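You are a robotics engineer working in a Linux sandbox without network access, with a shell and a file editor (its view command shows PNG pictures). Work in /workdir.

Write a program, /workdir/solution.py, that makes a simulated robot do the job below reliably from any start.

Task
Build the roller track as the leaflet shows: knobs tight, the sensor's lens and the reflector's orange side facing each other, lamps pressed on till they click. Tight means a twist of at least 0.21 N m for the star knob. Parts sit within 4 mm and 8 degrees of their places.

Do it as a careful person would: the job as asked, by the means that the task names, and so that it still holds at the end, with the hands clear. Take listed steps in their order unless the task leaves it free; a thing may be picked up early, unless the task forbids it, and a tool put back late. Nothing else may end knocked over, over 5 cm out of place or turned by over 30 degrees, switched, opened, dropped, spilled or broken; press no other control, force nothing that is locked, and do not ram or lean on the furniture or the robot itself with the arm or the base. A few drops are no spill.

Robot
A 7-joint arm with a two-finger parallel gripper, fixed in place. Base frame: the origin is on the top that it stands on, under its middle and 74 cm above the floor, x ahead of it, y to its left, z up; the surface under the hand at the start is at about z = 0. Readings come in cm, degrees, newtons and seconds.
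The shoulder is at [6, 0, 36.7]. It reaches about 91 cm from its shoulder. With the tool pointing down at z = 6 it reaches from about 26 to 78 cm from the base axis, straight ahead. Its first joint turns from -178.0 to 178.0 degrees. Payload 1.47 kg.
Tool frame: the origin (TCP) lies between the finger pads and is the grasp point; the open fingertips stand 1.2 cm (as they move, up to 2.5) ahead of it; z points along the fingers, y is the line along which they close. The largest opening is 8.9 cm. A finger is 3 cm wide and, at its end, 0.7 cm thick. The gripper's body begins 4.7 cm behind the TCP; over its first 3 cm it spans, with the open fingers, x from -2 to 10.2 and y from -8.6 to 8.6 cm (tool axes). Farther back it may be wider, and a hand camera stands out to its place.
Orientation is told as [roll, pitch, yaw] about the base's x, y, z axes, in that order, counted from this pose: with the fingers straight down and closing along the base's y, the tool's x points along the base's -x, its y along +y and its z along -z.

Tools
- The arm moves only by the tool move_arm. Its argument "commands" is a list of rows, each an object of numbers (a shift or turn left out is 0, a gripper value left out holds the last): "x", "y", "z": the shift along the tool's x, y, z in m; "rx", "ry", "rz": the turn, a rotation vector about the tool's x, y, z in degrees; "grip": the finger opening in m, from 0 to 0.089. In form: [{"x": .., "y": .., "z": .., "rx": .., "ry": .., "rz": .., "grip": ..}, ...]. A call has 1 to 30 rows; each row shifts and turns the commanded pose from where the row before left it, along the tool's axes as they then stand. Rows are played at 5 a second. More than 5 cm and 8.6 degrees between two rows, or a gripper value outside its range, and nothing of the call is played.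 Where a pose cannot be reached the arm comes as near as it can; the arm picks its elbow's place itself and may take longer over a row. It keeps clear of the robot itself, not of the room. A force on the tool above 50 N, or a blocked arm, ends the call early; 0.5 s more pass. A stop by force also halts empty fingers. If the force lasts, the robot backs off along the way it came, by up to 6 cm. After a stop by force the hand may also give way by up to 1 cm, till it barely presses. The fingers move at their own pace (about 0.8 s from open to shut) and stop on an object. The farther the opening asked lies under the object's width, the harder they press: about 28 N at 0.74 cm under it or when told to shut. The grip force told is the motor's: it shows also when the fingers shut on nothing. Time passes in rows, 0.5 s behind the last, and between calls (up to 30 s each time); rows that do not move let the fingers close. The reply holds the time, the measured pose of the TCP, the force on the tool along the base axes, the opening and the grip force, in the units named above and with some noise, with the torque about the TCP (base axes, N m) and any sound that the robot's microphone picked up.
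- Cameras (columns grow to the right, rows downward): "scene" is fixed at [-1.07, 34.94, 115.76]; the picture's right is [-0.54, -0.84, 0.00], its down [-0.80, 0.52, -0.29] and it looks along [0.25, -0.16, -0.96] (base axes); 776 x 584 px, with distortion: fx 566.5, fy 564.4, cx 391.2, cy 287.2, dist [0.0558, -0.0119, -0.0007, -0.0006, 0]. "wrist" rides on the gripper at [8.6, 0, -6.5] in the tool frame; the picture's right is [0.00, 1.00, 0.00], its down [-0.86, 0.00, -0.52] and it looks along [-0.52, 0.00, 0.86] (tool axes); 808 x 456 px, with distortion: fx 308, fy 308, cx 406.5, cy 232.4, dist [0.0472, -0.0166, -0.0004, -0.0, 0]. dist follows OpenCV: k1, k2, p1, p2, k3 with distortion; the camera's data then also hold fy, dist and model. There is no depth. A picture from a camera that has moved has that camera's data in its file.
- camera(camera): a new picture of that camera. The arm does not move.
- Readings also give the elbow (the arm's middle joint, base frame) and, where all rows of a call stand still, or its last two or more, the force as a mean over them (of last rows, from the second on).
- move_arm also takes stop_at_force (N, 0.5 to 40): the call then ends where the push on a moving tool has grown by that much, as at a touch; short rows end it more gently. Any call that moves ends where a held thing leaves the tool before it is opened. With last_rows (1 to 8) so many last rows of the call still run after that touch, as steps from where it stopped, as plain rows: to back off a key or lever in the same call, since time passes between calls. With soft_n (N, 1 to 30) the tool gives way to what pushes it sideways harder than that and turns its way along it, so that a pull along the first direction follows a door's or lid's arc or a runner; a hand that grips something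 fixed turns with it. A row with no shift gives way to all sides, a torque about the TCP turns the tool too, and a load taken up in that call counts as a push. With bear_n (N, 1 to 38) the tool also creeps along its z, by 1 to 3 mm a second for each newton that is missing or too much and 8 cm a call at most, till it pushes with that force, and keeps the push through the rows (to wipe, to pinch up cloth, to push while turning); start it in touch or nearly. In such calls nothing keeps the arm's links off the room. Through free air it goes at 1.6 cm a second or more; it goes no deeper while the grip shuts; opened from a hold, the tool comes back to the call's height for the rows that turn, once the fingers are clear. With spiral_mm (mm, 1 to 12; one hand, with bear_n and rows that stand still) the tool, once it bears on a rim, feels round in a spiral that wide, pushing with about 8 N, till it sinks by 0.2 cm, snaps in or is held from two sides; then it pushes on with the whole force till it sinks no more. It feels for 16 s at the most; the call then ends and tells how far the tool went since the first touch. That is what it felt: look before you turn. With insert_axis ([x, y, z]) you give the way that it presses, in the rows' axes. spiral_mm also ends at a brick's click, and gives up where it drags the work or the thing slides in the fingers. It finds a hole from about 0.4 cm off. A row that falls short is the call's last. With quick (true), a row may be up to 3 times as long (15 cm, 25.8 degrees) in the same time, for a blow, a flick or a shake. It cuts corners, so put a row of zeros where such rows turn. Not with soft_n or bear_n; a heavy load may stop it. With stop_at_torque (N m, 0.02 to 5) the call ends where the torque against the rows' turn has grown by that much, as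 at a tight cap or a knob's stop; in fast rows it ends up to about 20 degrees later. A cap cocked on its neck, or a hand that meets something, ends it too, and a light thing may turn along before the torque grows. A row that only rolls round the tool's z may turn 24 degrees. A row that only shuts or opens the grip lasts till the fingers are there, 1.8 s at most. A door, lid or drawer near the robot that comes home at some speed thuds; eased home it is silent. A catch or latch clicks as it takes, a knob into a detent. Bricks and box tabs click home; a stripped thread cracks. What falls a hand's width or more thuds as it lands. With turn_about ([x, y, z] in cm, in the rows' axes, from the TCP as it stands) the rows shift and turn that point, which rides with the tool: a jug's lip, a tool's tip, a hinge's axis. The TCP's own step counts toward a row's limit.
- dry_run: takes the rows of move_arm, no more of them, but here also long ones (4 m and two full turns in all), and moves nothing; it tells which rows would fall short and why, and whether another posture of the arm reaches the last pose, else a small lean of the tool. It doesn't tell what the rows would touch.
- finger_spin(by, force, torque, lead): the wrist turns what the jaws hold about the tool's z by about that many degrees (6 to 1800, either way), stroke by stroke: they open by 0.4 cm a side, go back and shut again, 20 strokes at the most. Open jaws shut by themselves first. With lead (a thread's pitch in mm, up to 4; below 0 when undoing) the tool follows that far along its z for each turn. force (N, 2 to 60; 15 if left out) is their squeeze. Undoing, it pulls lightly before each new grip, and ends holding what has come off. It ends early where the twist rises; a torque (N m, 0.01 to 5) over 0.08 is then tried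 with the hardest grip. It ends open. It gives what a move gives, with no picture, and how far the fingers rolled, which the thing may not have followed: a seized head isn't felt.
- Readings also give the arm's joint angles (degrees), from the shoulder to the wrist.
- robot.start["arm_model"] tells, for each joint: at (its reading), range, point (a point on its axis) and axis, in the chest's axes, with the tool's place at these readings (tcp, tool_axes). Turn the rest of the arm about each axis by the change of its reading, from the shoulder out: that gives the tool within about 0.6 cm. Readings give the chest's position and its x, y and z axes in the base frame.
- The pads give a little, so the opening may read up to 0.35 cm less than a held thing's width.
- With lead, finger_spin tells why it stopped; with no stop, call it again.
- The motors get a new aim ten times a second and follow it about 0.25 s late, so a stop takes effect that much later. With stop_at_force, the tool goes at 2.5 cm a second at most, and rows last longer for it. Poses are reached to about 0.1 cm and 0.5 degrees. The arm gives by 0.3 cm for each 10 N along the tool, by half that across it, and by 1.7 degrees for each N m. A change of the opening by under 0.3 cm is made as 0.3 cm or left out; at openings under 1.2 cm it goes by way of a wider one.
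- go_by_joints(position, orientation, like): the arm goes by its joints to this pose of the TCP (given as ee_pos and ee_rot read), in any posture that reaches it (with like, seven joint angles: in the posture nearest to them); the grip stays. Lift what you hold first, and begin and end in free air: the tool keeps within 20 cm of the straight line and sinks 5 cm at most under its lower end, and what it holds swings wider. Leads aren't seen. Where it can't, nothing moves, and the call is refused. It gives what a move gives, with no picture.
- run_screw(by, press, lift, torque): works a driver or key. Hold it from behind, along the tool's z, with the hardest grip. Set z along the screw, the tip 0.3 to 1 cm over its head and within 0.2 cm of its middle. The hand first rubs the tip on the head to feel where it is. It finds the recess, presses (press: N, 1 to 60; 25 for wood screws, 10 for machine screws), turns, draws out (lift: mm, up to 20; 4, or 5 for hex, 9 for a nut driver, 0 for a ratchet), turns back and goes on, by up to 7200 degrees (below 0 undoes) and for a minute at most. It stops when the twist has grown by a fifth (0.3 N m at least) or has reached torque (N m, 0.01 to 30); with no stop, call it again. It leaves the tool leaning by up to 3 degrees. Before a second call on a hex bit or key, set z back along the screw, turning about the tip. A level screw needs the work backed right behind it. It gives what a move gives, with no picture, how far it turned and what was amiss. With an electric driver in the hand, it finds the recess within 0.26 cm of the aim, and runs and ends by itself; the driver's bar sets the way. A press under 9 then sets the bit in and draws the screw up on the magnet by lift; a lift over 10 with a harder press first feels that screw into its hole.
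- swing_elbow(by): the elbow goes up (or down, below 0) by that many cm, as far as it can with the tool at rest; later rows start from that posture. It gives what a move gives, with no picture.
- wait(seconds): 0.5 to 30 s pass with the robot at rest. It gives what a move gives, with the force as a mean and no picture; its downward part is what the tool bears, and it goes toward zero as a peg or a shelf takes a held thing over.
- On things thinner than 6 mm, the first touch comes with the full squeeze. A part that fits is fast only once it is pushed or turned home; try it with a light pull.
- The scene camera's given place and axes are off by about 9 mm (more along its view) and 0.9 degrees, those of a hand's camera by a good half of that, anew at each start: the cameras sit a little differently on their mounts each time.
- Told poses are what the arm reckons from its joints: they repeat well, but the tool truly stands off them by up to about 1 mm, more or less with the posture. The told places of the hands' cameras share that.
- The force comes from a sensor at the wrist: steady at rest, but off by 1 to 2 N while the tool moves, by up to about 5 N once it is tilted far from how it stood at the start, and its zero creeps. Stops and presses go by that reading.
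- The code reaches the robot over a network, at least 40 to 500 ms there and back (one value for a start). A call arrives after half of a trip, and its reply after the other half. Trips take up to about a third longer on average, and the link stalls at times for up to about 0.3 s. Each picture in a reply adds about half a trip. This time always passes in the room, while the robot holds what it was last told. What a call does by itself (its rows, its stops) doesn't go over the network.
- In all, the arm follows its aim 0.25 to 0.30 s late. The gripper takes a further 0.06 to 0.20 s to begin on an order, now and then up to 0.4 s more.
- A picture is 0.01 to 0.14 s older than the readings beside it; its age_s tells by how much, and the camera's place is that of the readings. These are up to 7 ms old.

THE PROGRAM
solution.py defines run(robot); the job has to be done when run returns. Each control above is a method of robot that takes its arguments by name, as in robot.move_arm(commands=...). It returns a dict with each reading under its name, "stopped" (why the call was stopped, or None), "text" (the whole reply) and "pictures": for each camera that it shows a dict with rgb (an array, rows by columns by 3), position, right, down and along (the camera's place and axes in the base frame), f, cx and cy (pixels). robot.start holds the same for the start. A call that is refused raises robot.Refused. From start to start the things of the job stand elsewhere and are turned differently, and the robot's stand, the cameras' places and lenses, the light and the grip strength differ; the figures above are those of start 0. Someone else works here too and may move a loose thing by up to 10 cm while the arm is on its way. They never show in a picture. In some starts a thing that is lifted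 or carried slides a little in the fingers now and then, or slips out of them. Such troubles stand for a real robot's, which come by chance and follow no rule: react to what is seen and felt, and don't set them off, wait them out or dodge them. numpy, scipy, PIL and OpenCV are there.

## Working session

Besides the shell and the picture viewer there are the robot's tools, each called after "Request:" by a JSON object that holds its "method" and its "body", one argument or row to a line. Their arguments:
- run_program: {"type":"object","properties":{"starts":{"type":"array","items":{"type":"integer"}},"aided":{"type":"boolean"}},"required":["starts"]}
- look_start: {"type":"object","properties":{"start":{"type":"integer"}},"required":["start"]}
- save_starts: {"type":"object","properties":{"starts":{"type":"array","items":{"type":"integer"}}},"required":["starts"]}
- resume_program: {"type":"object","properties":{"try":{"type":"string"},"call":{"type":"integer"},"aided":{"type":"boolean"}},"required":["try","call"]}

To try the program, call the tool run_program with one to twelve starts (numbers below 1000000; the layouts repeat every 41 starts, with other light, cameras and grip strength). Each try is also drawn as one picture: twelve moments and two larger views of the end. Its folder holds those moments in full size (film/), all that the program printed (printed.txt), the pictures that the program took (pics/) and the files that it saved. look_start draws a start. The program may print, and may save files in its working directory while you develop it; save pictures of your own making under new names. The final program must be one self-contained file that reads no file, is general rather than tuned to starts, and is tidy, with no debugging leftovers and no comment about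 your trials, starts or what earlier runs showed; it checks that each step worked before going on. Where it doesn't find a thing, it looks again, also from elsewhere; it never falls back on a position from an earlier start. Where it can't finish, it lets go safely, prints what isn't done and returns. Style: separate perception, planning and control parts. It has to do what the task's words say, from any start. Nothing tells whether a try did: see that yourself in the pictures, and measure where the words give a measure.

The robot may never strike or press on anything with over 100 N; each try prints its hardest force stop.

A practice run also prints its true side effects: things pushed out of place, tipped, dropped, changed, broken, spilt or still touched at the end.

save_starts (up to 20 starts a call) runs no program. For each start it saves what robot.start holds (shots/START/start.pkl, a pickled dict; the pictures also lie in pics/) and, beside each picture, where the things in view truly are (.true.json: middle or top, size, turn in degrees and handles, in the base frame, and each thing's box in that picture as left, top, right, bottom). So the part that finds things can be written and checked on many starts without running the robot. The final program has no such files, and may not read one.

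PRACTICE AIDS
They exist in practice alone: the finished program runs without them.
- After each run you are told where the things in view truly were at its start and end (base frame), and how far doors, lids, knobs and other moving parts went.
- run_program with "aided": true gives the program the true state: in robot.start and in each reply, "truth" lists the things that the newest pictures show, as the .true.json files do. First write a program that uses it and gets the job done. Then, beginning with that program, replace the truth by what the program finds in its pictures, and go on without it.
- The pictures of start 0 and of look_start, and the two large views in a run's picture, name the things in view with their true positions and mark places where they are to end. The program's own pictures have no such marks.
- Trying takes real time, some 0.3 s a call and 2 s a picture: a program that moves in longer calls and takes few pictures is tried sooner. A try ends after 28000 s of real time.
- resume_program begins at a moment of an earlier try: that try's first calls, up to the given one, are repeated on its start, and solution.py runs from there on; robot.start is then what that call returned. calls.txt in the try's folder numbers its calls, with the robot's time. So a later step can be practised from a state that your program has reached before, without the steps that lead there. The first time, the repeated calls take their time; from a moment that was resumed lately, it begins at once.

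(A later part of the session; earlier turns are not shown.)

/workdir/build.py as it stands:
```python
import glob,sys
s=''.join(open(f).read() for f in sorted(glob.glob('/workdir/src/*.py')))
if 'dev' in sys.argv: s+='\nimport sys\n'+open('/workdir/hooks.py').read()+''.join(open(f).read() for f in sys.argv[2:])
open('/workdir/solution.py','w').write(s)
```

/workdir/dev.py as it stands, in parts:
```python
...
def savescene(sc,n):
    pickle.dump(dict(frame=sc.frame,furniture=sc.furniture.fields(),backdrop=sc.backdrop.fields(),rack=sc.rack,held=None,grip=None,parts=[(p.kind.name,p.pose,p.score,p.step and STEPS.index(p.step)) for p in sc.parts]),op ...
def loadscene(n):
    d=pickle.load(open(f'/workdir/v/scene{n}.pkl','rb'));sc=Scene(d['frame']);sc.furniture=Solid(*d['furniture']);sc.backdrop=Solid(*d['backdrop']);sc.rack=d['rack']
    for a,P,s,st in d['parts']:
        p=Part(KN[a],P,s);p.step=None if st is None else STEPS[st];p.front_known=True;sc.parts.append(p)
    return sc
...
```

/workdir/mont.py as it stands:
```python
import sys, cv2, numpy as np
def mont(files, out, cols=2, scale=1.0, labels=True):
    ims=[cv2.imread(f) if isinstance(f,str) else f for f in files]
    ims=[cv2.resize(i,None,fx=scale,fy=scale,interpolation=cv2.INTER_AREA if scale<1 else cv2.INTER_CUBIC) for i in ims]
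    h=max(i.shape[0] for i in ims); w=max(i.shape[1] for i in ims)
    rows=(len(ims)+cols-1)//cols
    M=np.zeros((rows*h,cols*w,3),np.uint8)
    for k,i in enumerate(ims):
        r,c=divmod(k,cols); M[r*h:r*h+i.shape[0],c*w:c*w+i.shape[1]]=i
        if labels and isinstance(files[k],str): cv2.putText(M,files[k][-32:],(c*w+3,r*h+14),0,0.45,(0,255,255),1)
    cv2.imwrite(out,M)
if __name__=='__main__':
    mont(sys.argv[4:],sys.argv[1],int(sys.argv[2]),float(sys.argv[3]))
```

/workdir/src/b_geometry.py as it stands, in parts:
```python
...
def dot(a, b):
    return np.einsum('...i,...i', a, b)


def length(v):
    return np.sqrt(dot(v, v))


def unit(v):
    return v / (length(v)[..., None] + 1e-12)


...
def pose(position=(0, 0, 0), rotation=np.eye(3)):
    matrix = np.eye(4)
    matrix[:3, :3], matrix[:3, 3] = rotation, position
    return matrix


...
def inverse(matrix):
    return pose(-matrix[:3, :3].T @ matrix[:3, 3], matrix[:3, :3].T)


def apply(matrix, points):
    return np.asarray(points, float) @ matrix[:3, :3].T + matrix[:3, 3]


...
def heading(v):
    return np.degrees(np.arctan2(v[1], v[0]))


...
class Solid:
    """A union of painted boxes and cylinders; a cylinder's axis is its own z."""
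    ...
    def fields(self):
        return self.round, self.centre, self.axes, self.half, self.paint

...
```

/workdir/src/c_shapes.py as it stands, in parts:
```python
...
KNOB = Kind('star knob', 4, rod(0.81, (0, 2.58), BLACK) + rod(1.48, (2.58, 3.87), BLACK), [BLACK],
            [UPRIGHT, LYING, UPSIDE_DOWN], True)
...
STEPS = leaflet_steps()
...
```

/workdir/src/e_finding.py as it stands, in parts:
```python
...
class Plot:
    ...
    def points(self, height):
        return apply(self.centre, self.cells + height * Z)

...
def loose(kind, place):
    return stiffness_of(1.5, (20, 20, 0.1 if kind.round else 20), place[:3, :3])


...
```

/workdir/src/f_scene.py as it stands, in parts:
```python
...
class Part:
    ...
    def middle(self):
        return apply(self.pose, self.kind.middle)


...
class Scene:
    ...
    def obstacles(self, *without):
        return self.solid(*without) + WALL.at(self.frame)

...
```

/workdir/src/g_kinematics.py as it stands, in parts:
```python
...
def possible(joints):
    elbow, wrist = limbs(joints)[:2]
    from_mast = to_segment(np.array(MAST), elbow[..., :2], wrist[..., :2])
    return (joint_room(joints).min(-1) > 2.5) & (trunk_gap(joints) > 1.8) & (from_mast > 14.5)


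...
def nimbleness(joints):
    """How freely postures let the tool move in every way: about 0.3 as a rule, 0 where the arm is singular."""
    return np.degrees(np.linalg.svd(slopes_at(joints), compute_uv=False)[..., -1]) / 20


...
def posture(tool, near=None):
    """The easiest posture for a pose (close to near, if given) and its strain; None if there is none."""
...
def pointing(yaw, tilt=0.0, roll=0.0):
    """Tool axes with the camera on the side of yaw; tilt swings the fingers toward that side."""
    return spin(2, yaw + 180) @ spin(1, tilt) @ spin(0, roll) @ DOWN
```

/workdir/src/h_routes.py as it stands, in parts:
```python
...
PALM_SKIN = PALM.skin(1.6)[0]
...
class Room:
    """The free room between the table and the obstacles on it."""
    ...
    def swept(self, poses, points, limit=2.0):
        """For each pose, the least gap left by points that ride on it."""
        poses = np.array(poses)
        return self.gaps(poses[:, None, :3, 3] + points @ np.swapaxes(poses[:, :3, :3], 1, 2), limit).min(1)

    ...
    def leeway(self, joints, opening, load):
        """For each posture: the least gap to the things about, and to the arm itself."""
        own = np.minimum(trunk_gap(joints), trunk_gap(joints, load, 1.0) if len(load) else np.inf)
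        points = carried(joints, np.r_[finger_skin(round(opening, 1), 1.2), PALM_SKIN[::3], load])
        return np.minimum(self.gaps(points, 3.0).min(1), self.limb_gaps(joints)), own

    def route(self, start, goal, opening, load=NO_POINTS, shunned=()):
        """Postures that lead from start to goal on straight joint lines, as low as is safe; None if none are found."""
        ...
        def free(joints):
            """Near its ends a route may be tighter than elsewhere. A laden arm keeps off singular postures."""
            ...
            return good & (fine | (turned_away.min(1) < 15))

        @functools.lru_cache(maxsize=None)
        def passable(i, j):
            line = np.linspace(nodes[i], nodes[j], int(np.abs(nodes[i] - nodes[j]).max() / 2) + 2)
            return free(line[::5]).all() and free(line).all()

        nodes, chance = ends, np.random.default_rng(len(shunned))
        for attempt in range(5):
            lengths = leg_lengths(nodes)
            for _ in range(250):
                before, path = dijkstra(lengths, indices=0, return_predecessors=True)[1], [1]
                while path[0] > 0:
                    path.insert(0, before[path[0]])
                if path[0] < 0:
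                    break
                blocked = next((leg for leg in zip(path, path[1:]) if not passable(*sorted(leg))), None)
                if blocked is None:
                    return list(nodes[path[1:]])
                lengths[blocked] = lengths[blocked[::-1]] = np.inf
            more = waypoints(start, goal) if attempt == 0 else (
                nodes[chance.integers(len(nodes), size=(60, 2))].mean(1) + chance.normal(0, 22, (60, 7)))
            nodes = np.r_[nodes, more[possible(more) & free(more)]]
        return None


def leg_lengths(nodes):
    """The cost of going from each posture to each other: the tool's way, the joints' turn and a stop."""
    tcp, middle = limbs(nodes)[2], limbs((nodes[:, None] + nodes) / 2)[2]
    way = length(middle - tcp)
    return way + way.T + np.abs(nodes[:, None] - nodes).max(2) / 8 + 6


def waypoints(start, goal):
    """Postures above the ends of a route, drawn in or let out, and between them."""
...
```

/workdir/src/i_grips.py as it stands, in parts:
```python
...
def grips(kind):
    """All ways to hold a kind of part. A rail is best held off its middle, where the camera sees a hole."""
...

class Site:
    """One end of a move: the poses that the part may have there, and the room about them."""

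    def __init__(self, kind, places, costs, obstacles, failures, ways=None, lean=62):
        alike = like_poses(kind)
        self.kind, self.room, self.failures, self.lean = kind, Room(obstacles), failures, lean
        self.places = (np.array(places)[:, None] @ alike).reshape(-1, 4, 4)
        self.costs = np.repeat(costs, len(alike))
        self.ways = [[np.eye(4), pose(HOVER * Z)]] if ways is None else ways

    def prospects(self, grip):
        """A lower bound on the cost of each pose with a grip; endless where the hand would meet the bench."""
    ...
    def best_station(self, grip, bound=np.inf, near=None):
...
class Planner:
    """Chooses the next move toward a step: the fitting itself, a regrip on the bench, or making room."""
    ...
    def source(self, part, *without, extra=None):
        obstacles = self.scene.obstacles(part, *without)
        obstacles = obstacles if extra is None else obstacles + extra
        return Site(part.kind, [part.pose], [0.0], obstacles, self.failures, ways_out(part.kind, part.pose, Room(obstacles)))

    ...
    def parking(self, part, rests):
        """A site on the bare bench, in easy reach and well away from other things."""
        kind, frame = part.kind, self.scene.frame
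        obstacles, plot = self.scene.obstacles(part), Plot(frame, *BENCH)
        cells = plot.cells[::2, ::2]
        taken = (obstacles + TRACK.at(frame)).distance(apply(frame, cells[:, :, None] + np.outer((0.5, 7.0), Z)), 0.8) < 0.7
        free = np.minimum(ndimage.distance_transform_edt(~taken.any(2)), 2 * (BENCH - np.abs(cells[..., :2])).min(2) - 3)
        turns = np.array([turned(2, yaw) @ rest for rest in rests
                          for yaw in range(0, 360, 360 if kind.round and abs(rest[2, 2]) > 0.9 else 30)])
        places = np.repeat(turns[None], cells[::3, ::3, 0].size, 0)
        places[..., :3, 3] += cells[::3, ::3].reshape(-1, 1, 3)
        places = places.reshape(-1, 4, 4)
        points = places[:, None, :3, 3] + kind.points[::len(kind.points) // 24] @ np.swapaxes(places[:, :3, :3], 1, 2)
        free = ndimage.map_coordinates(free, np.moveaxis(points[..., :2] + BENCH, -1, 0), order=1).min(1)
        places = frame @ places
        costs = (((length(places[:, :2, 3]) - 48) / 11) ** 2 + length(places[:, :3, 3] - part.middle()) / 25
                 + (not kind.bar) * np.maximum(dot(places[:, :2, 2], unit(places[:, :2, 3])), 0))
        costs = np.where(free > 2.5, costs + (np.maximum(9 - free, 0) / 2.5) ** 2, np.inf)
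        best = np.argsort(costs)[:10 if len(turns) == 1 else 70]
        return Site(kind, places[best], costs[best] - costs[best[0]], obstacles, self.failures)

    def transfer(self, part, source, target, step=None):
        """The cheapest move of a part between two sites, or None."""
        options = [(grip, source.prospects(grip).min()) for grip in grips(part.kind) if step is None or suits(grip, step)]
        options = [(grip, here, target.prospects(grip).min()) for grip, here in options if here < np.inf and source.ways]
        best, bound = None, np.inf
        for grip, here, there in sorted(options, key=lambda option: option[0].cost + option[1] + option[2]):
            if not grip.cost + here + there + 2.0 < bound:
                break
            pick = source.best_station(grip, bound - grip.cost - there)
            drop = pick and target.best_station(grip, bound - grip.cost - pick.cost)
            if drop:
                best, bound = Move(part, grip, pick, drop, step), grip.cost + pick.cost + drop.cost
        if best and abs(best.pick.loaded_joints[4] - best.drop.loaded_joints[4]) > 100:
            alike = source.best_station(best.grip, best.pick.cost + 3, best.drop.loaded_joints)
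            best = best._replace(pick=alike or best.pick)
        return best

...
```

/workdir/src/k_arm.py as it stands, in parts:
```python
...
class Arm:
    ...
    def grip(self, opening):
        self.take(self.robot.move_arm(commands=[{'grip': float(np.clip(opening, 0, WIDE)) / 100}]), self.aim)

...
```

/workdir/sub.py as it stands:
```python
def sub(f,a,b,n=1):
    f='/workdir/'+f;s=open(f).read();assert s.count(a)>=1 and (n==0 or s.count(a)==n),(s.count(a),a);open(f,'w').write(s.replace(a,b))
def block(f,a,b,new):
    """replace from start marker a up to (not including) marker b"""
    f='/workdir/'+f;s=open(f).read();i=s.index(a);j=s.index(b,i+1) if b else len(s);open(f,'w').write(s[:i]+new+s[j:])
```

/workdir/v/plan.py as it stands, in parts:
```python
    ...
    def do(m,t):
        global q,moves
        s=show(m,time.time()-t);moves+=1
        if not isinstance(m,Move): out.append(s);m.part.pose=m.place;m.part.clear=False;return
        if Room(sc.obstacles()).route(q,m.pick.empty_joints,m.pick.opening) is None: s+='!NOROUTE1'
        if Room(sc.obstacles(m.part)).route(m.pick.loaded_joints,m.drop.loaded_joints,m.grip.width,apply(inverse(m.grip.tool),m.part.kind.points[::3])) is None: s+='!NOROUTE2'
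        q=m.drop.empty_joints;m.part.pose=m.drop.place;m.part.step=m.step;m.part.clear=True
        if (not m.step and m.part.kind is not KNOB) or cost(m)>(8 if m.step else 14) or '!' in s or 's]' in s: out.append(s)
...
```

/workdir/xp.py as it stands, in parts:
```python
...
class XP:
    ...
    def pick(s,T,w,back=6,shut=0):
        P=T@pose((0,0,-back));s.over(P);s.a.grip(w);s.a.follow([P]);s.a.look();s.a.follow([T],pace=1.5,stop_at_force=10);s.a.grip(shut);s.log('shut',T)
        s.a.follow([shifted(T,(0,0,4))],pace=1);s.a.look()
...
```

Request:
{"method": "run_program", "body": {
  "starts": [6,27,28],
  "aided": true
}}

```text
start 6: the program ran to its end; ended at 156 s after 80 calls; force stops 0; side effects: none; picture: runs/030_start6/film.png
truly, at the start (base frame, cm): steel roller middle [9.9, 53.2, 1.2], turned 148.0 degrees; steel roller middle [31.1, 51.6, 2.4], turned 2.0 degrees; steel roller middle [39.5, 51.9, 2.4], turned 2.0 degrees; steel roller middle [19.9, 36.2, 1.2], turned -94.0 degrees; steel roller middle [52.1, 52.3, 2.4], turned 2.0 degrees; steel roller middle [56.3, 52.5, 2.4], turned 2.0 degrees; brake roller middle [35.3, 51.7, 2.4], turned 2.0 degrees; brake roller middle [47.0, 28.4, 1.2], turned 1.0 degrees; end stop middle [59.7, 52.6, 4.3], turned 2.0 degrees; guide rail middle [35.7, -12.2, 1.2], turned -2.0 degrees; guide rail middle [35.5, -17.9, 1.2], turned 0.0 degrees; parcel sensor middle [49.1, -39.3, 4.0], turned 179.0 degrees; reflector middle [51.9, -27.7, 4.0], turned -52.0 degrees; star knob middle [38.5, -4.7, 1.5], turned 94.0 degrees; star knob middle [37.4, -40.7, 1.5], turned 41.0 degrees; star knob middle [50.5, -2.8, 1.5], turned -127.0 degrees
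truly, at the end (base frame, cm): steel roller middle [9.9, 53.2, 1.2], turned 148.0 degrees; steel roller middle [31.1, 51.6, 2.4], turned 2.0 degrees; steel roller middle [39.5, 51.9, 2.4], turned 2.0 degrees; steel roller middle [19.9, 36.2, 1.2], turned -94.0 degrees; steel roller middle [52.1, 52.3, 2.4], turned 2.0 degrees; steel roller middle [56.3, 52.5, 2.4], turned 2.0 degrees; brake roller middle [35.3, 51.7, 2.4], turned 2.0 degrees; brake roller middle [47.0, 28.4, 1.2], turned 1.0 degrees; end stop middle [59.7, 52.6, 4.3], turned 2.0 degrees; guide rail middle [35.7, -12.2, 1.2], turned -2.0 degrees; guide rail middle [35.5, -17.9, 1.2], turned 0.0 degrees; parcel sensor middle [49.1, -39.3, 4.0], turned 179.0 degrees; reflector middle [51.9, -27.7, 4.0], turned -52.0 degrees; star knob middle [2.4, -36.7, 1.5], turned 0.0 degrees; star knob middle [37.4, -40.7, 1.5], turned 41.0 degrees; star knob middle [50.5, -2.8, 1.5], turned -127.0 degrees

start 27: the program ran to its end; ended at 266 s after 134 calls; force stops 0; side effects: none; picture: runs/030_start27/film.png
truly, at the start (base frame, cm): steel roller middle [18.3, 46.1, 2.4], turned 5.0 degrees; steel roller middle [50.6, 17.5, 1.2], turned -180.0 degrees; steel roller middle [11.1, 43.5, 1.2], turned -8.0 degrees; steel roller middle [35.1, 47.6, 2.4], turned 5.0 degrees; steel roller middle [61.2, 41.7, 1.2], turned -14.0 degrees; steel roller middle [47.6, 48.6, 2.4], turned 5.0 degrees; brake roller middle [26.7, 46.9, 2.4], turned 5.0 degrees; brake roller middle [39.3, 47.9, 2.4], turned 5.0 degrees; end stop middle [51.0, 48.9, 4.3], turned 5.0 degrees; guide rail middle [35.1, -17.5, 1.2], turned 1.0 degrees; guide rail middle [35.9, -23.9, 1.2], turned 1.0 degrees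; parcel sensor middle [42.0, -44.2, 4.0], turned -135.0 degrees; reflector middle [19.7, -38.7, 5.2], turned 99.0 degrees; star knob middle [40.8, -38.1, 2.7], turned -97.0 degrees; star knob middle [51.4, -39.3, 1.5], turned 60.0 degrees; star knob middle [15.4, -33.3, 1.5], turned 74.0 degrees
truly, at the end (base frame, cm): steel roller middle [18.3, 46.1, 2.4], turned 5.0 degrees; steel roller middle [-0.6, 48.2, 1.2], turned 180.0 degrees; steel roller middle [11.1, 43.5, 1.2], turned -8.0 degrees; steel roller middle [35.1, 47.6, 2.4], turned 5.0 degrees; steel roller middle [61.2, 41.7, 1.2], turned -14.0 degrees; steel roller middle [47.6, 48.6, 2.4], turned 5.0 degrees; brake roller middle [26.7, 46.9, 2.4], turned 5.0 degrees; brake roller middle [39.3, 47.9, 2.4], turned 5.0 degrees; end stop middle [51.0, 48.9, 4.3], turned 5.0 degrees; guide rail middle [35.1, -17.5, 1.2], turned 1.0 degrees; guide rail middle [35.9, -23.9, 1.2], turned 1.0 degrees; parcel sensor middle [42.0, -44.2, 4.0], turned -135.0 degrees; reflector middle [19.7, -38.7, 5.2], turned 99.0 degrees; star knob middle [40.8, -38.1, 2.7], turned -97.0 degrees; star knob middle [51.4, -39.3, 1.5], turned 60.0 degrees; star knob middle [15.4, -33.3, 1.5], turned 74.0 degrees

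start 28: the program ran to its end; ended at 41 s after 37 calls; force stops 0; side effects: none; picture: runs/030_start28/film.png
truly, at the start (base frame, cm): steel roller middle [28.0, 46.7, 2.4], turned -2.0 degrees; steel roller middle [32.2, 46.5, 2.4], turned -2.0 degrees; steel roller middle [40.6, 46.2, 2.4], turned -2.0 degrees; steel roller middle [44.8, 46.0, 2.4], turned -2.0 degrees; steel roller middle [53.2, 45.6, 2.4], turned -2.0 degrees; steel roller middle [57.4, 45.5, 2.4], turned -2.0 degrees; brake roller middle [11.3, 45.1, 1.2], turned -1.0 degrees; brake roller middle [49.0, 45.8, 2.4], turned -2.0 degrees; end stop middle [60.8, 45.3, 4.3], turned -2.0 degrees; guide rail middle [36.0, -17.7, 1.2], turned 3.0 degrees; guide rail middle [35.5, -22.9, 1.2], turned 0.0 degrees; parcel sensor middle [17.2, -12.0, 1.0], turned 13.0 degrees; reflector middle [35.2, -37.5, 5.2], turned 147.0 degrees; star knob middle [47.6, -36.6, 2.7], turned -171.0 degrees; star knob middle [47.6, -0.3, 1.5], turned -27.0 degrees; star knob middle [33.9, -28.3, 2.7], turned 113.0 degrees
truly, at the end (base frame, cm): steel roller middle [28.0, 46.7, 2.4], turned -2.0 degrees; steel roller middle [32.2, 46.5, 2.4], turned -2.0 degrees; steel roller middle [40.6, 46.2, 2.4], turned -2.0 degrees; steel roller middle [44.8, 46.0, 2.4], turned -2.0 degrees; steel roller middle [53.2, 45.6, 2.4], turned -2.0 degrees; steel roller middle [57.4, 45.5, 2.4], turned -2.0 degrees; brake roller middle [11.3, 45.1, 1.2], turned -1.0 degrees; brake roller middle [49.0, 45.8, 2.4], turned -2.0 degrees; end stop middle [60.8, 45.3, 4.3], turned -2.0 degrees; guide rail middle [36.0, -17.7, 1.2], turned 3.0 degrees; guide rail middle [35.5, -22.9, 1.2], turned 0.0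 degrees; parcel sensor middle [17.2, -12.0, 1.0], turned 13.0 degrees; reflector middle [35.2, -37.5, 5.2], turned 147.0 degrees; star knob middle [47.6, -36.6, 2.7], turned -171.0 degrees; star knob middle [47.6, -0.3, 1.5], turned -27.0 degrees; star knob middle [33.9, -28.3, 2.7], turned 113.0 degrees
```

```bash
cd /workdir; for s in 6 27 28; do echo == $s; grep -v "held score\|  frame" runs/030_start$s/log.txt | cut -c1-330 | tail -n +3; done; cat v/plan_all.txt
```

```text
== 6
    45 #39   bad [('star knob', array([  5.98, -18.63,   1.48]))]
    45 #39    MOVE SHOVE star knob at [  6.  -18.6   1.5] by [ 0.4 -6.   0. ] lean 0 cost 4.1
    80 #42     refit approach star knob score 0.74 moved [0.04 1.9 ] err [-0.06  0.2  -0.02]
    95 #45    look_again ['star knob'] [  6.54 -24.57   1.47]
   112 #57      REFUSED go_by_joints it found no way there; nothing moved [ 56.  35. -12. 160.  83. -52.  18.] [ 89.  46. -18. 166.  97. -35.  34.] [32. -3. 13.]
   117 #59     search 5 views cpu 1.85 [('star knob', [6.0, -22.3, 1.5], -0.0, 0.72)]  []
   117 #59    MOVE star knob at [  6.  -22.3   1.5] -> [-30. -53.   1.] lean 0,0 cost 3.0,3.3,0.0 op 4.2,4.8 ways 2
   127 #64     refit approach star knob score 0.8 moved [0.02 0.31] err [-0.06  0.19 -0.02]
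   134 #66     grasped w 2.93
   150 #76         move_arm {'stop_at_force': 7} [-30.03 -50.8    3.57] w 2.93 F [0.3, 0.3, 1.1] stopped in row 8: the force on the tool changed by as much as was asked; the commanded pos [] [] 
   150 #76     lowered, above 0.18
   156 #79     refit leave star knob score 0.7 moved [0.29 0.18] err [ 0.1  -0.02 -0.02]
== 27
    48 #39    look_again ['end stop'] [18.59 39.9   4.3 ]
    95 #52     search 21 views cpu 5.09 [('end stop', [18.5, 39.9, 4.3], 1.0, 0.58)]  []
    95 #52    look_again ['steel roller'] [ 2.62 38.6   2.4 ]
   115 #64     search 21 views cpu 1.1 [('steel roller', [2.6, 38.5, 2.4], -0.0, 0.66)]  []
   115 #64    look_again ['steel roller'] [-21.69  34.93   0.87]
   131 #76     search 21 views cpu 2.35 [('steel roller', [-21.4, 34.5, 1.2], -0.0, 0.67)]  []
   131 #76    look_again ['reflector'] [-12.8  -47.74   5.21]
   154 #92     search 21 views cpu 7.11 [('reflector', [-12.8, -47.7, 5.2], 1.0, 0.57)]  []
   154 #92   bad [('steel roller', array([18.16,  8.53,  1.25]))]
   154 #92    MOVE SHOVE steel roller at [18.2  8.5  1.2] by [0.4 3.  0. ] lean 20 cost 3.4
   190 #96     refit approach steel roller score 0.65 moved [0.1 0.9] err [0.17 0.13 0.05]
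   202 #99    look_again ['steel roller'] [18.73 11.5   1.25]
   223 #114    search 5 views cpu 1.72 [('steel roller', [18.3, 9.8, 1.3], 0.0, 0.77)]  []
   223 #114   MOVE steel roller at [18.3  9.8  1.3] -> [-33.  39.   1.] lean 6,0 cost 5.0,5.2,0.0 op 3.2,4.3 ways 2
   234 #118    refit approach steel roller score 0.75 moved [0.03 0.13] err [0.07 0.07 0.05]
   240 #120    grasped w 2.49
   260 #131        move_arm {'stop_at_force': 7} [-33.04  44.37   3.35] w 2.49 F [0.7, 0.6, -0.6] stopped in row 8: the force on the tool changed by as much as was asked; the commanded pos [] [] 
   260 #131    lowered, above 0.06
   265 #134    refit leave steel roller score 0.68 moved [0.21 0.43] err [-0.09 -0.04  0.05]
== 28
    41 #37   bad []
0 stee>3[2,2 c4 8s] stee>5[6,2 c4 10s] **LOOP star knob 1 **LOOP star knob 2 **LOOP star knob 3 38 moves 40s
1 red _park[0,0 c2] sens_park[41,50 c15 flip] 27 moves 15s
2 stee>1[6,2 c4 6s] stee>4[2,2 c4 7s] 26 moves 27s
3 stee>3[2,2 c4 6s] gree_park[50,40 c10] 25 moves 18s
4 guid_park[0,0 c2] star_park[41,10 c17] star_park[31,60 c16] 26 moves 23s
5 sens_park[0,0 c1] stee>5[2,2 c4 7s] 25 moves 23s
6 SHOVE(star 42s) guid>l[0,0 c2 11s] star_park[0,0 c1 19s] **LOOP star knob 2 **LOOP star knob 3 **LOOP star knob 4 42 moves 111s
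7 star_park[40,0 c15] stee>1[2,2 c4 12s] star_park[50,40 c14] 25 moves 27s
8 stee>1[2,2 c4 7s] guid>l[12,12 c10] gree_park[40,50 c9] red _park[40,50 c9] 25 moves 17s
9 stee_park[6,0 c1 side] star_park[31,60 c15] 24 moves 14s
10 stee_park[14,0 c6 side] star_park[41,30 c16] guid>l[12,12 c13 flip]!NOROUTE2 28 moves 23s
11  25 moves 33s
12 guid_park[0,0 c1 side] stee_park[2,0 c0] stee>1[6,2 c4 6s] stee>5[12,12 c9 flip] guid>l[0,0 c2 17s] star_park[30,60 c13 17s] 29 moves 63s
13  23 moves 17s
14 sens_park[50,40 c12] 24 moves 13s
15 star_park[36,60 c21] stee>5[2,2 c5 7s] 23 moves 25s
16 sens_park[0,0 c0] stee>2[6,2 c4 7s] 25 moves 19s
17 stee>1[6,2 c4 8s] 24 moves 19s
18 star_park[41,50 c15] 23 moves 17s
19 stee_park[2,0 c1] brak_park[33,25 c17] sens_park[41,50 c12] 26 moves 16s
20 guid>l[12,12 c9 flip]!NOROUTE2 25 moves 22s
21 stee_park[6,0 c2] red _park[0,0 c0] brak>8[26,25 c9 flip] star_park[44,50 c14] gree_park[40,50 c10] 26 moves 18s
22 red _park[0,0 c1] 27 moves 16s
23 star_park[51,40 c14] refl_park[0,0 c1] refl>r[50,40 c11] 28 moves 23s
24 star_park[41,50 c17] 23 moves 12s
25 refl_park[0,0 c1] star_park[41,50 c13]!NOROUTE2 25 moves 16s
26 guid_park[0,0 c8 side] star_park[36,20 c15] guid>l[12,12 c10 side flip] 28 moves 21s
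27 SHOVE(stee 19s) gree_park[0,0 c4] stee>1[6,2 c9] star_park[31,60 c15] star_park[31,60 c15] 26 moves 29s
28 SHOVE(sens 20s) star_park[36,60 c18 flip] sens>r[50,40 c15 flip]!NOROUTE2 25 moves 40s
29 star_park[31,60 c20] 25 moves 14s
```

```bash
cd /workdir; cat v/trace.py; cat v/rt.py
```

```text
from dev import *
for a in sys.argv[1:]:
    n,k,x,y,z=a.split(',');n=int(n);P=np.array([x,y,z],float);kind=[K for K in KINDS if K.name.startswith(k)][0]
    F,views=survey(n);sc=loadscene(n);sc.parts=[p for p in sc.parts if not (p.kind is kind and (p.score<.6 or length(p.middle()-P)<6)) and KINDS.index(p.kind)<=KINDS.index(kind)];sc.prepare(views);known=sc.solid()
    cl=clues(kind,Plot(F,*(BENCH-2)),views,known);print(a,len(cl),'clues; rack',sc.rack[:2,3],round(heading(sc.rack[:3,0])))
    for i,c in enumerate(cl):
        if length((c[:3,3]-P)[:2])<(12 if kind.bar else 4):
            pl,s=recognise(kind,c,views,known);print('  ',i,c[:3,3],round(heading(c[:3,1])),'->',apply(pl,kind.middle),round(pl[2,2],2),round(float(s),2),'paints',agreement(kind,pl[None],nearest_views(views,P,5))[1].round(2))
from dev import *
d,sc=loadstate('027_start1',331,'advance');pl=Planner(sc);m=pl.next_move(STEPS[11])
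print(d['joints'].round(),m.pick.empty_joints.round(),m.pick.loaded_joints.round(),m.drop.loaded_joints.round(),m.pick.tool[:3,3],m.drop.tool[:3,3])
for q in (d['joints'],m.pick.empty_joints,m.drop.loaded_joints): print(strain(q),limbs(q)[0],limbs(q)[1],Room(sc.obstacles()).leeway(q[None],4.8,NO_POINTS),possible(q),nimbleness(q))
print([(c.round(),round(float(e),1)) for c,e in easy_postures(m.pick.tool)])
```

```bash
cd /workdir; cat > /tmp/e4.py <<'EOF'
import sys; sys.path.insert(0,'/workdir')
from sub import *
sub('v/plan.py',"is None: s+='!NOROUTE2'","is None: s+='!NOROUTE2';savescene(sc,f'{n}_nr');print(n,m.step and STEPS.index(m.step),m.pick.loaded_joints.round(),m.drop.loaded_joints.round(),m.pick.tool[:3,3],m.drop.tool[:3,3]);pickle.dump((m.pick.loaded_joints,m.drop.loaded_joints,m.grip.width,apply(inverse(m.grip.tool),m.part.kind.points[::3]),sc.obstacles(m.part).fields()),open(f'v/nr{n}.pkl','wb'))")
sub('v/plan.py',"        q=m.drop.empty_joints;","        if os.environ.get('V'): print('   ',s,m.part.middle(),m.drop.place[:3,3],m.drop.place[:3,2],m.grip.width)\n        q=m.drop.empty_joints;")
EOF
python3 /tmp/e4.py; (V=1 ./py v/plan.py 0 | grep -i "star" | head -20 > v/o1) & ./py v/plan.py 10 20 25 28; wait; cat v/o1
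```

```text
10 9 [-75.  13.  43. 149. 153. -35.  -7.] [  6. -10.  -2. 152. -19.  40. 109.] [ 18.69 -14.75   4.16] [40.41 -1.04 10.36]
10 stee_park[14,0 c6 side] star_park[41,30 c16] guid>l[12,12 c13 flip]!NOROUTE2 28 moves 22s
20 9 [ -54.    8.  -20.  151. -142.  -24. -115.] [-17.  -6.   2. 150.  18.  41.  61.] [ 21.31 -20.44   3.53] [40.37 -5.66  9.71]
20 guid>l[12,12 c9 flip]!NOROUTE2 25 moves 24s
25 None [-46.  40.   0.  97. -21.  80. -37.] [ -86.   36.   10.  149. -106.  -43.   -3.] [ 31.35 -37.09   3.86] [ 33.37 -14.23   3.71]
25 refl_park[0,0 c1] star_park[41,50 c13]!NOROUTE2 25 moves 16s
28 16 [-146.   40.   14.  140. -143.  -45.    4.] [ 31. -26.  28. 164. -11.  72. -30.] [  9.84 -21.32   3.24] [20.11  7.38 11.58]
28 SHOVE(sens 22s) stee>5[6,2 c4 6s] star_park[36,60 c18 flip] sens>r[50,40 c15 flip]!NOROUTE2 25 moves 46s
    star_park[0,0 c2] [49.12 -2.67  1.48] [ 48.54 -17.71   1.48] [-0.5   0.87 -0.  ] 3.0
    star_park[0,0 c1] [ 47.57 -16.03   1.48] [ 48.54 -17.71   1.48] [-0.5   0.87 -0.  ] 3.0
    star_park[0,0 c1] [ 47.57 -16.03   1.48] [ 48.54 -17.71   1.48] [-0.5   0.87 -0.  ] 3.0
    star_park[0,0 c1] [ 47.57 -16.03   1.48] [ 48.54 -17.71   1.48] [-0.5   0.87 -0.  ] 3.0
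    star_park[0,0 c1] [ 47.57 -16.03   1.48] [ 48.54 -17.71   1.48] [-0.5   0.87 -0.  ] 3.0
    star_park[0,0 c1] [ 47.57 -16.03   1.48] [ 48.54 -17.71   1.48] [-0.5   0.87 -0.  ] 3.0
    star_park[0,0 c1] [ 47.57 -16.03   1.48] [ 48.54 -17.71   1.48] [-0.5   0.87 -0.  ] 3.0
    star_park[0,0 c1] [ 47.57 -16.03   1.48] [ 48.54 -17.71   1.48] [-0.5   0.87 -0.  ] 3.0
    star_park[0,0 c1] [ 47.57 -16.03   1.48] [ 48.54 -17.71   1.48] [-0.5   0.87 -0.  ] 3.0
    star_park[0,0 c1] [ 47.57 -16.03   1.48] [ 48.54 -17.71   1.48] [-0.5   0.87 -0.  ] 3.0
    star_park[0,0 c1] [ 47.57 -16.03   1.48] [ 48.54 -17.71   1.48] [-0.5   0.87 -0.  ] 3.0
    star_park[0,0 c1] [ 47.57 -16.03   1.48] [ 48.54 -17.71   1.48] [-0.5   0.87 -0.  ] 3.0
    star_park[0,0 c1] [ 47.57 -16.03   1.48] [ 48.54 -17.71   1.48] [-0.5   0.87 -0.  ] 3.0
    star_park[0,0 c1] [ 47.57 -16.03   1.48] [ 48.54 -17.71   1.48] [-0.5   0.87 -0.  ] 3.0
    star_park[0,0 c1] [ 47.57 -16.03   1.48] [ 48.54 -17.71   1.48] [-0.5   0.87 -0.  ] 3.0
    star_park[0,0 c1] [ 47.57 -16.03   1.48] [ 48.54 -17.71   1.48] [-0.5   0.87 -0.  ] 3.0
    star_park[0,0 c1] [ 47.57 -16.03   1.48] [ 48.54 -17.71   1.48] [-0.5   0.87 -0.  ] 3.0
    star_park[0,0 c1] [ 47.57 -16.03   1.48] [ 48.54 -17.71   1.48] [-0.5   0.87 -0.  ] 3.0
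    star_park[0,0 c1] [ 47.57 -16.03   1.48] [ 48.54 -17.71   1.48] [-0.5   0.87 -0.  ] 3.0
    star_park[0,0 c1] [ 47.57 -16.03   1.48] [ 48.54 -17.71   1.48] [-0.5   0.87 -0.  ] 3.0
```

```bash
cd /workdir; cat > v/dbg3.py <<'EOF'
from dev import *
sc=loadscene(0);pl=Planner(sc)
for st in STEPS[:11]:
    p=sc.loose(st.kind)[0];p.pose=sc.frame@st.place;p.step=st
for p in sc.loose(KNOB):
    src=pl.source(p);site=pl.parking(p,p.kind.rests[:1]);print(p.middle(),p.pose[:3,2],site.places[::36,:3,3].round().tolist(),site.costs[::36])
    m=pl.transfer(p,src,site);print(m and (m.pick.cost,m.drop.cost))
    if not m:
        for g in grips(KNOB):
            a,b=src.prospects(g).min(),site.prospects(g).min()
            if a+b<40: print('  ',g.point,g.tool[:3,2],round(a,1),round(b,1),bool(src.best_station(g)),bool(site.best_station(g)))
EOF
./py v/dbg3.py | head -60
```

```text
[ 57.52 -14.05   1.48] [ 0.68  0.73 -0.  ] [[51.0, -16.0, 0.0], [54.0, -19.0, 0.0], [48.0, -16.0, 0.0], [51.0, -19.0, 0.0], [54.0, -22.0, 0.0], [57.0, -19.0, 0.0], [54.0, -25.0, 0.0], [54.0, -16.0, 0.0], [57.0, -22.0, 0.0], [54.0, -28.0, 0.0]] [0.   0.04 0.1  0.14 0.3  0.47 0.64 0.7  0.79 1.02]
None
   [0.   0.   3.25] [ 0.   -0.64 -0.77] 5.8 3.4 False True
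   [0.   0.   3.25] [ 0.   -0.64 -0.77] 5.8 3.4 False True
   [0.   0.   3.25] [ 0.   -0.5  -0.87] 8.1 1.9 False True
   [0.   0.   3.25] [ 0.   -0.5  -0.87] 8.1 1.9 False True
   [0.   0.   3.25] [ 0.    0.77 -0.64] 3.6 5.3 False True
   [0.   0.   3.25] [ 0.    0.77 -0.64] 3.6 5.3 False True
   [0.   0.   3.25] [ 0.    0.87 -0.5 ] 2.1 7.7 False True
   [0.   0.   3.25] [ 0.    0.87 -0.5 ] 2.1 7.7 False True
[49.12 -2.67  1.48] [-1.   -0.03 -0.  ] [[48.0, -16.0, 0.0], [54.0, -25.0, 0.0], [45.0, -16.0, 0.0], [54.0, -28.0, 0.0], [15.0, 44.0, -0.0], [36.0, -13.0, 0.0], [15.0, 47.0, -0.0], [12.0, 44.0, -0.0], [12.0, 47.0, -0.0], [51.0, -22.0, 0.0]] [0.   0.64 0.72 0.88 0.91 0.97 0.98 0.99 1.04 1.04]
None
   [0.   0.   3.25] [ 0.   -0.64 -0.77] 5.3 3.4 False True
   [0.   0.   3.25] [ 0.   -0.64 -0.77] 5.3 3.4 False True
   [0.   0.   3.25] [ 0.   -0.5  -0.87] 7.7 1.9 False True
   [0.   0.   3.25] [ 0.   -0.5  -0.87] 7.7 1.9 False True
   [0.   0.   3.25] [ 0.    0.77 -0.64] 4.2 5.3 False True
   [0.   0.   3.25] [ 0.    0.77 -0.64] 4.2 5.3 False True
   [0.   0.   3.25] [ 0.    0.87 -0.5 ] 2.8 7.7 False True
   [0.   0.   3.25] [ 0.    0.87 -0.5 ] 2.8 7.7 False True
[ 38.86 -31.15   2.68] [ 0.81  0.59 -0.  ] [[48.0, -16.0, 0.0], [54.0, -25.0, 0.0], [54.0, -28.0, 0.0], [54.0, -31.0, 0.0], [45.0, -16.0, 0.0], [51.0, -22.0, 0.0], [3.0, -37.0, -0.0], [36.0, -13.0, 0.0], [42.0, -16.0, 0.0], [36.0, -16.0, 0.0]] [0.   0.2  0.3  0.6  0.64 0.7  0.85 0.87 0.92 0.97]
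(np.float64(3.742511530030577), np.float64(5.393110159605645))
[ 14.6  -25.64   2.68] [-0.29 -0.96 -0.  ] [[3.0, -37.0, -0.0], [-0.0, -37.0, -0.0], [3.0, -34.0, -0.0], [48.0, -16.0, 0.0], [-0.0, -34.0, -0.0], [6.0, -40.0, -0.0], [3.0, -40.0, -0.0], [-0.0, -40.0, -0.0], [-3.0, -40.0, -0.0], [36.0, -13.0, 0.0]] [0.   0.1  0.55 0.63 0.65 0.7  0.81 0.9  0.97 1.06]
(np.float64(6.315543827997178), np.float64(6.162193095754737))
```

```bash
cd /workdir; cat > /tmp/e5.py <<'EOF'
import sys; sys.path.insert(0,'/workdir')
from sub import *
block('src/i_grips.py',"        best = np.argsort(costs)[:10 if len(turns) == 1 else 70]","    def transfer(",'''        best = np.argsort(costs)[:600]
        if not kind.bar and abs(rests[0][2, 2]) < 0.1:
            best = itertools.compress(best, (can_be_righted(kind, place, Room(obstacles)) for place in places[best]))
        best = list(itertools.islice(best, 10 if len(turns) == 1 else 70))
        return Site(kind, places[best], costs[best] - costs[best].min(initial=99), obstacles, self.failures)

''')
sub('src/i_grips.py','''        costs = (((length(places[:, :2, 3]) - 48) / 11) ** 2 + length(places[:, :3, 3] - part.middle()) / 25
                 + (not kind.bar) * np.maximum(dot(places[:, :2, 2], unit(places[:, :2, 3])), 0))
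''','''        costs = ((length(places[:, :2, 3]) - 48) / 11) ** 2 + length(places[:, :3, 3] - part.middle()) / 25
''')
sub('src/i_grips.py','''class Site:
''','''def can_be_righted(kind, place, room):
    """Whether the hand can easily lean over the top end of a part that lies on its side."""
    tool = pose(apply(place, kind.middle) + 1.5 * Z, pointing(heading(-place[:3, 2]), 45))
    return room.swept([tool], PALM_SKIN, 3.0)[0] > 2.5 and posture(tool)[1] < 5


class Site:
''')
sub('src/h_routes.py',"for attempt in range(5):\n            lengths","for attempt in range(9):\n            lengths")
sub('src/h_routes.py',"chance.normal(0, 22, (60, 7)))","chance.normal(0, 19 + 3 * attempt, (60, 7)))")
EOF
python3 /tmp/e5.py; cat > v/rt.py <<'EOF'
from dev import *
for n in sys.argv[1:]:
    a,b,w,load,ob=pickle.load(open(f'v/nr{n}.pkl','rb'));room=Room(Solid(*ob));t=time.time()
    r=room.route(a,b,w,load);print(n,a.round(),b.round(),room.leeway(np.array([a,b]),w,load),nimbleness(np.array([a,b])),round(time.time()-t,1),r and [c.round() for c in r])
EOF
./py v/rt.py 10 20 25 28 & ./py v/plan.py 0 6; wait
```

```text
10 [-75.  13.  43. 149. 153. -35.  -7.] [  6. -10.  -2. 152. -19.  40. 109.] (array([1.42, 3.  ]), array([ 7.71, 22.01])) [0.25 0.42] 2.9 [array([-56.,  -2.,  18., 146., 171., -46., -30.]), array([-80., -12., 101., 141., 131., -26.,  16.]), array([-18., -24.,  16., 169.,  94.,  37.,  61.]), array([  6., -10.,  -2., 152., -19.,  40., 109.])]
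20 [ -54.    8.  -20.  151. -142.  -24. -115.] [-17.  -6.   2. 150.  18.  41.  61.] (array([3., 3.]), array([12.54, 22.78])) [0.16 0.43] 8.9 None
25 [-46.  40.   0.  97. -21.  80. -37.] [ -86.   36.   10.  149. -106.  -43.   -3.] (array([3., 3.]), array([33.3 , 14.95])) [0.42 0.26] 4.7 None
28 [-146.   40.   14.  140. -143.  -45.    4.] [ 31. -26.  28. 164. -11.  72. -30.] (array([3., 3.]), array([9.2 , 7.02])) [0.43 0.43] 7.8 None
0 stee>3[2,2 c4 6s] stee>5[6,2 c4 8s] 25 moves 27s
6 SHOVE(star 40s) guid>l[0,0 c2 9s] star_park[0,0 c1 10s] 27 moves 74s
```

```bash
cd /workdir; cat > /tmp/e6.py <<'EOF'
import sys; sys.path.insert(0,'/workdir')
from sub import *
block('src/h_routes.py',"        @functools.lru_cache(maxsize=None)\n        def passable(i, j):","def leg_lengths(",'''        def passable(a, b):
            line = np.linspace(a, b, int(np.abs(a - b).max() / 2) + 2)
            return free(line[::-5]).all() and free(line).all()

        if passable(start, goal):
            return [goal]
        above = waypoints(start, goal)
        route = shortest_route(np.r_[ends, above[possible(above) & free(above)]], passable)
        detour = None if route else grown_route(start, goal, passable, np.random.default_rng(len(shunned)))
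        return shortest_route(np.array([start, goal] + detour[1:-1]), passable) if detour else route


def shortest_route(nodes, passable):
    """The cheapest chain of postures from the first of some to the second, or None."""
    lengths, checked = leg_lengths(nodes), functools.lru_cache(None)(lambda i, j: passable(nodes[i], nodes[j]))
    while True:
        before, path = dijkstra(lengths, indices=0, return_predecessors=True)[1], [1]
        while path[0] > 0:
            path.insert(0, before[path[0]])
        if path[0] < 0:
            return None
        blocked = next((leg for leg in zip(path, path[1:]) if not checked(*leg)), None)
        if blocked is None:
            return list(nodes[path[1:]])
        lengths[blocked] = np.inf


def grown_route(start, goal, passable, chance):
    """A chain of postures found by growing a tree from each end toward random postures, or None."""
    trees = ([[start]], [[goal]])
    for i in range(3000):
        side = i % 2
        aim = start + chance.random(7) * (goal - start) + chance.normal(0, 20 + i / 80, 7)
        chain = min(trees[side], key=lambda chain: length(chain[-1] - aim))
        new = chain[-1] + unit(aim - chain[-1]) * chance.uniform(10, 50)
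        if possible(new) and passable(*[chain[-1], new][::1 - 2 * side]):
            trees[side].append(chain + [new])
            other = min(trees[1 - side], key=lambda chain: length(chain[-1] - new))
            if passable(*[new, other[-1]][::1 - 2 * side]):
                return (chain + [new] + other[::-1])[::1 - 2 * side]
    return None


''')
EOF
python3 /tmp/e6.py; ./py v/rt.py 10 20 & ./py v/rt.py 25 28; wait
```

```text
25 [-46.  40.   0.  97. -21.  80. -37.] [ -86.   36.   10.  149. -106.  -43.   -3.] (array([3., 3.]), array([33.3 , 14.95])) [0.42 0.26] 1.1 [array([-56.,  29.,  14., 123., -41.,   3., -30.]), array([-63.,  38.,  15., 137., -73., -41., -31.]), array([ -86.,   36.,   10.,  149., -106.,  -43.,   -3.])]
28 [-146.   40.   14.  140. -143.  -45.    4.] [ 31. -26.  28. 164. -11.  72. -30.] (array([3., 3.]), array([9.2 , 7.02])) [0.43 0.43] 3.6 [array([-121.,   26.,   37.,  152.,  -53.,  -44.,  -40.]), array([-102.,   19.,   51.,  129.,  -21.,    5.,  -22.]), array([-19., -13.,  23., 154., -54.,  54., -18.]), array([ 31., -26.,  28., 164., -11.,  72., -30.])]
10 [-75.  13.  43. 149. 153. -35.  -7.] [  6. -10.  -2. 152. -19.  40. 109.] (array([1.42, 3.  ]), array([ 7.71, 22.01])) [0.25 0.42] 1.8 [array([-37., -25.,  19., 158., 155., -11.,  44.]), array([-27.,  -5.,   9., 151.,  69.,  27.,  31.]), array([  6., -10.,  -2., 152., -19.,  40., 109.])]
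20 [ -54.    8.  -20.  151. -142.  -24. -115.] [-17.  -6.   2. 150.  18.  41.  61.] (array([3., 3.]), array([12.54, 22.78])) [0.16 0.43] 6.0 [array([-15., -19., -22., 142.,   6., -38., -34.]), array([-17.,  -5.,  -1., 150.,  17.,  41.,  50.]), array([-17.,  -6.,   2., 150.,  18.,  41.,  61.])]
```

```bash
cd /workdir; cat > /tmp/e7.py <<'EOF'
import sys; sys.path.insert(0,'/workdir')
from sub import *
sub('src/h_routes.py',"passable(*[chain[-1], new][::1 - 2 * side])","passable(chain[-1], new)")
sub('src/h_routes.py',"passable(*[new, other[-1]][::1 - 2 * side])","passable(new, other[-1])")
sub('src/h_routes.py',"[::1 - 2 * side]","[::-1 if side else 1]")
sub('src/h_routes.py',"if not checked(*leg)), None)","if not checked(*sorted(leg))), None)")
sub('src/h_routes.py',"        lengths[blocked] = np.inf","        lengths[blocked] = lengths[blocked[::-1]] = np.inf")
EOF
python3 /tmp/e7.py; ./py v/rt.py 25; python3 build.py dev
```

```text
25 [-46.  40.   0.  97. -21.  80. -37.] [ -86.   36.   10.  149. -106.  -43.   -3.] (array([3., 3.]), array([33.3 , 14.95])) [0.42 0.26] 1.1 [array([-56.,  29.,  14., 123., -41.,   3., -30.]), array([-63.,  38.,  15., 137., -73., -41., -31.]), array([ -86.,   36.,   10.,  149., -106.,  -43.,   -3.])]
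```

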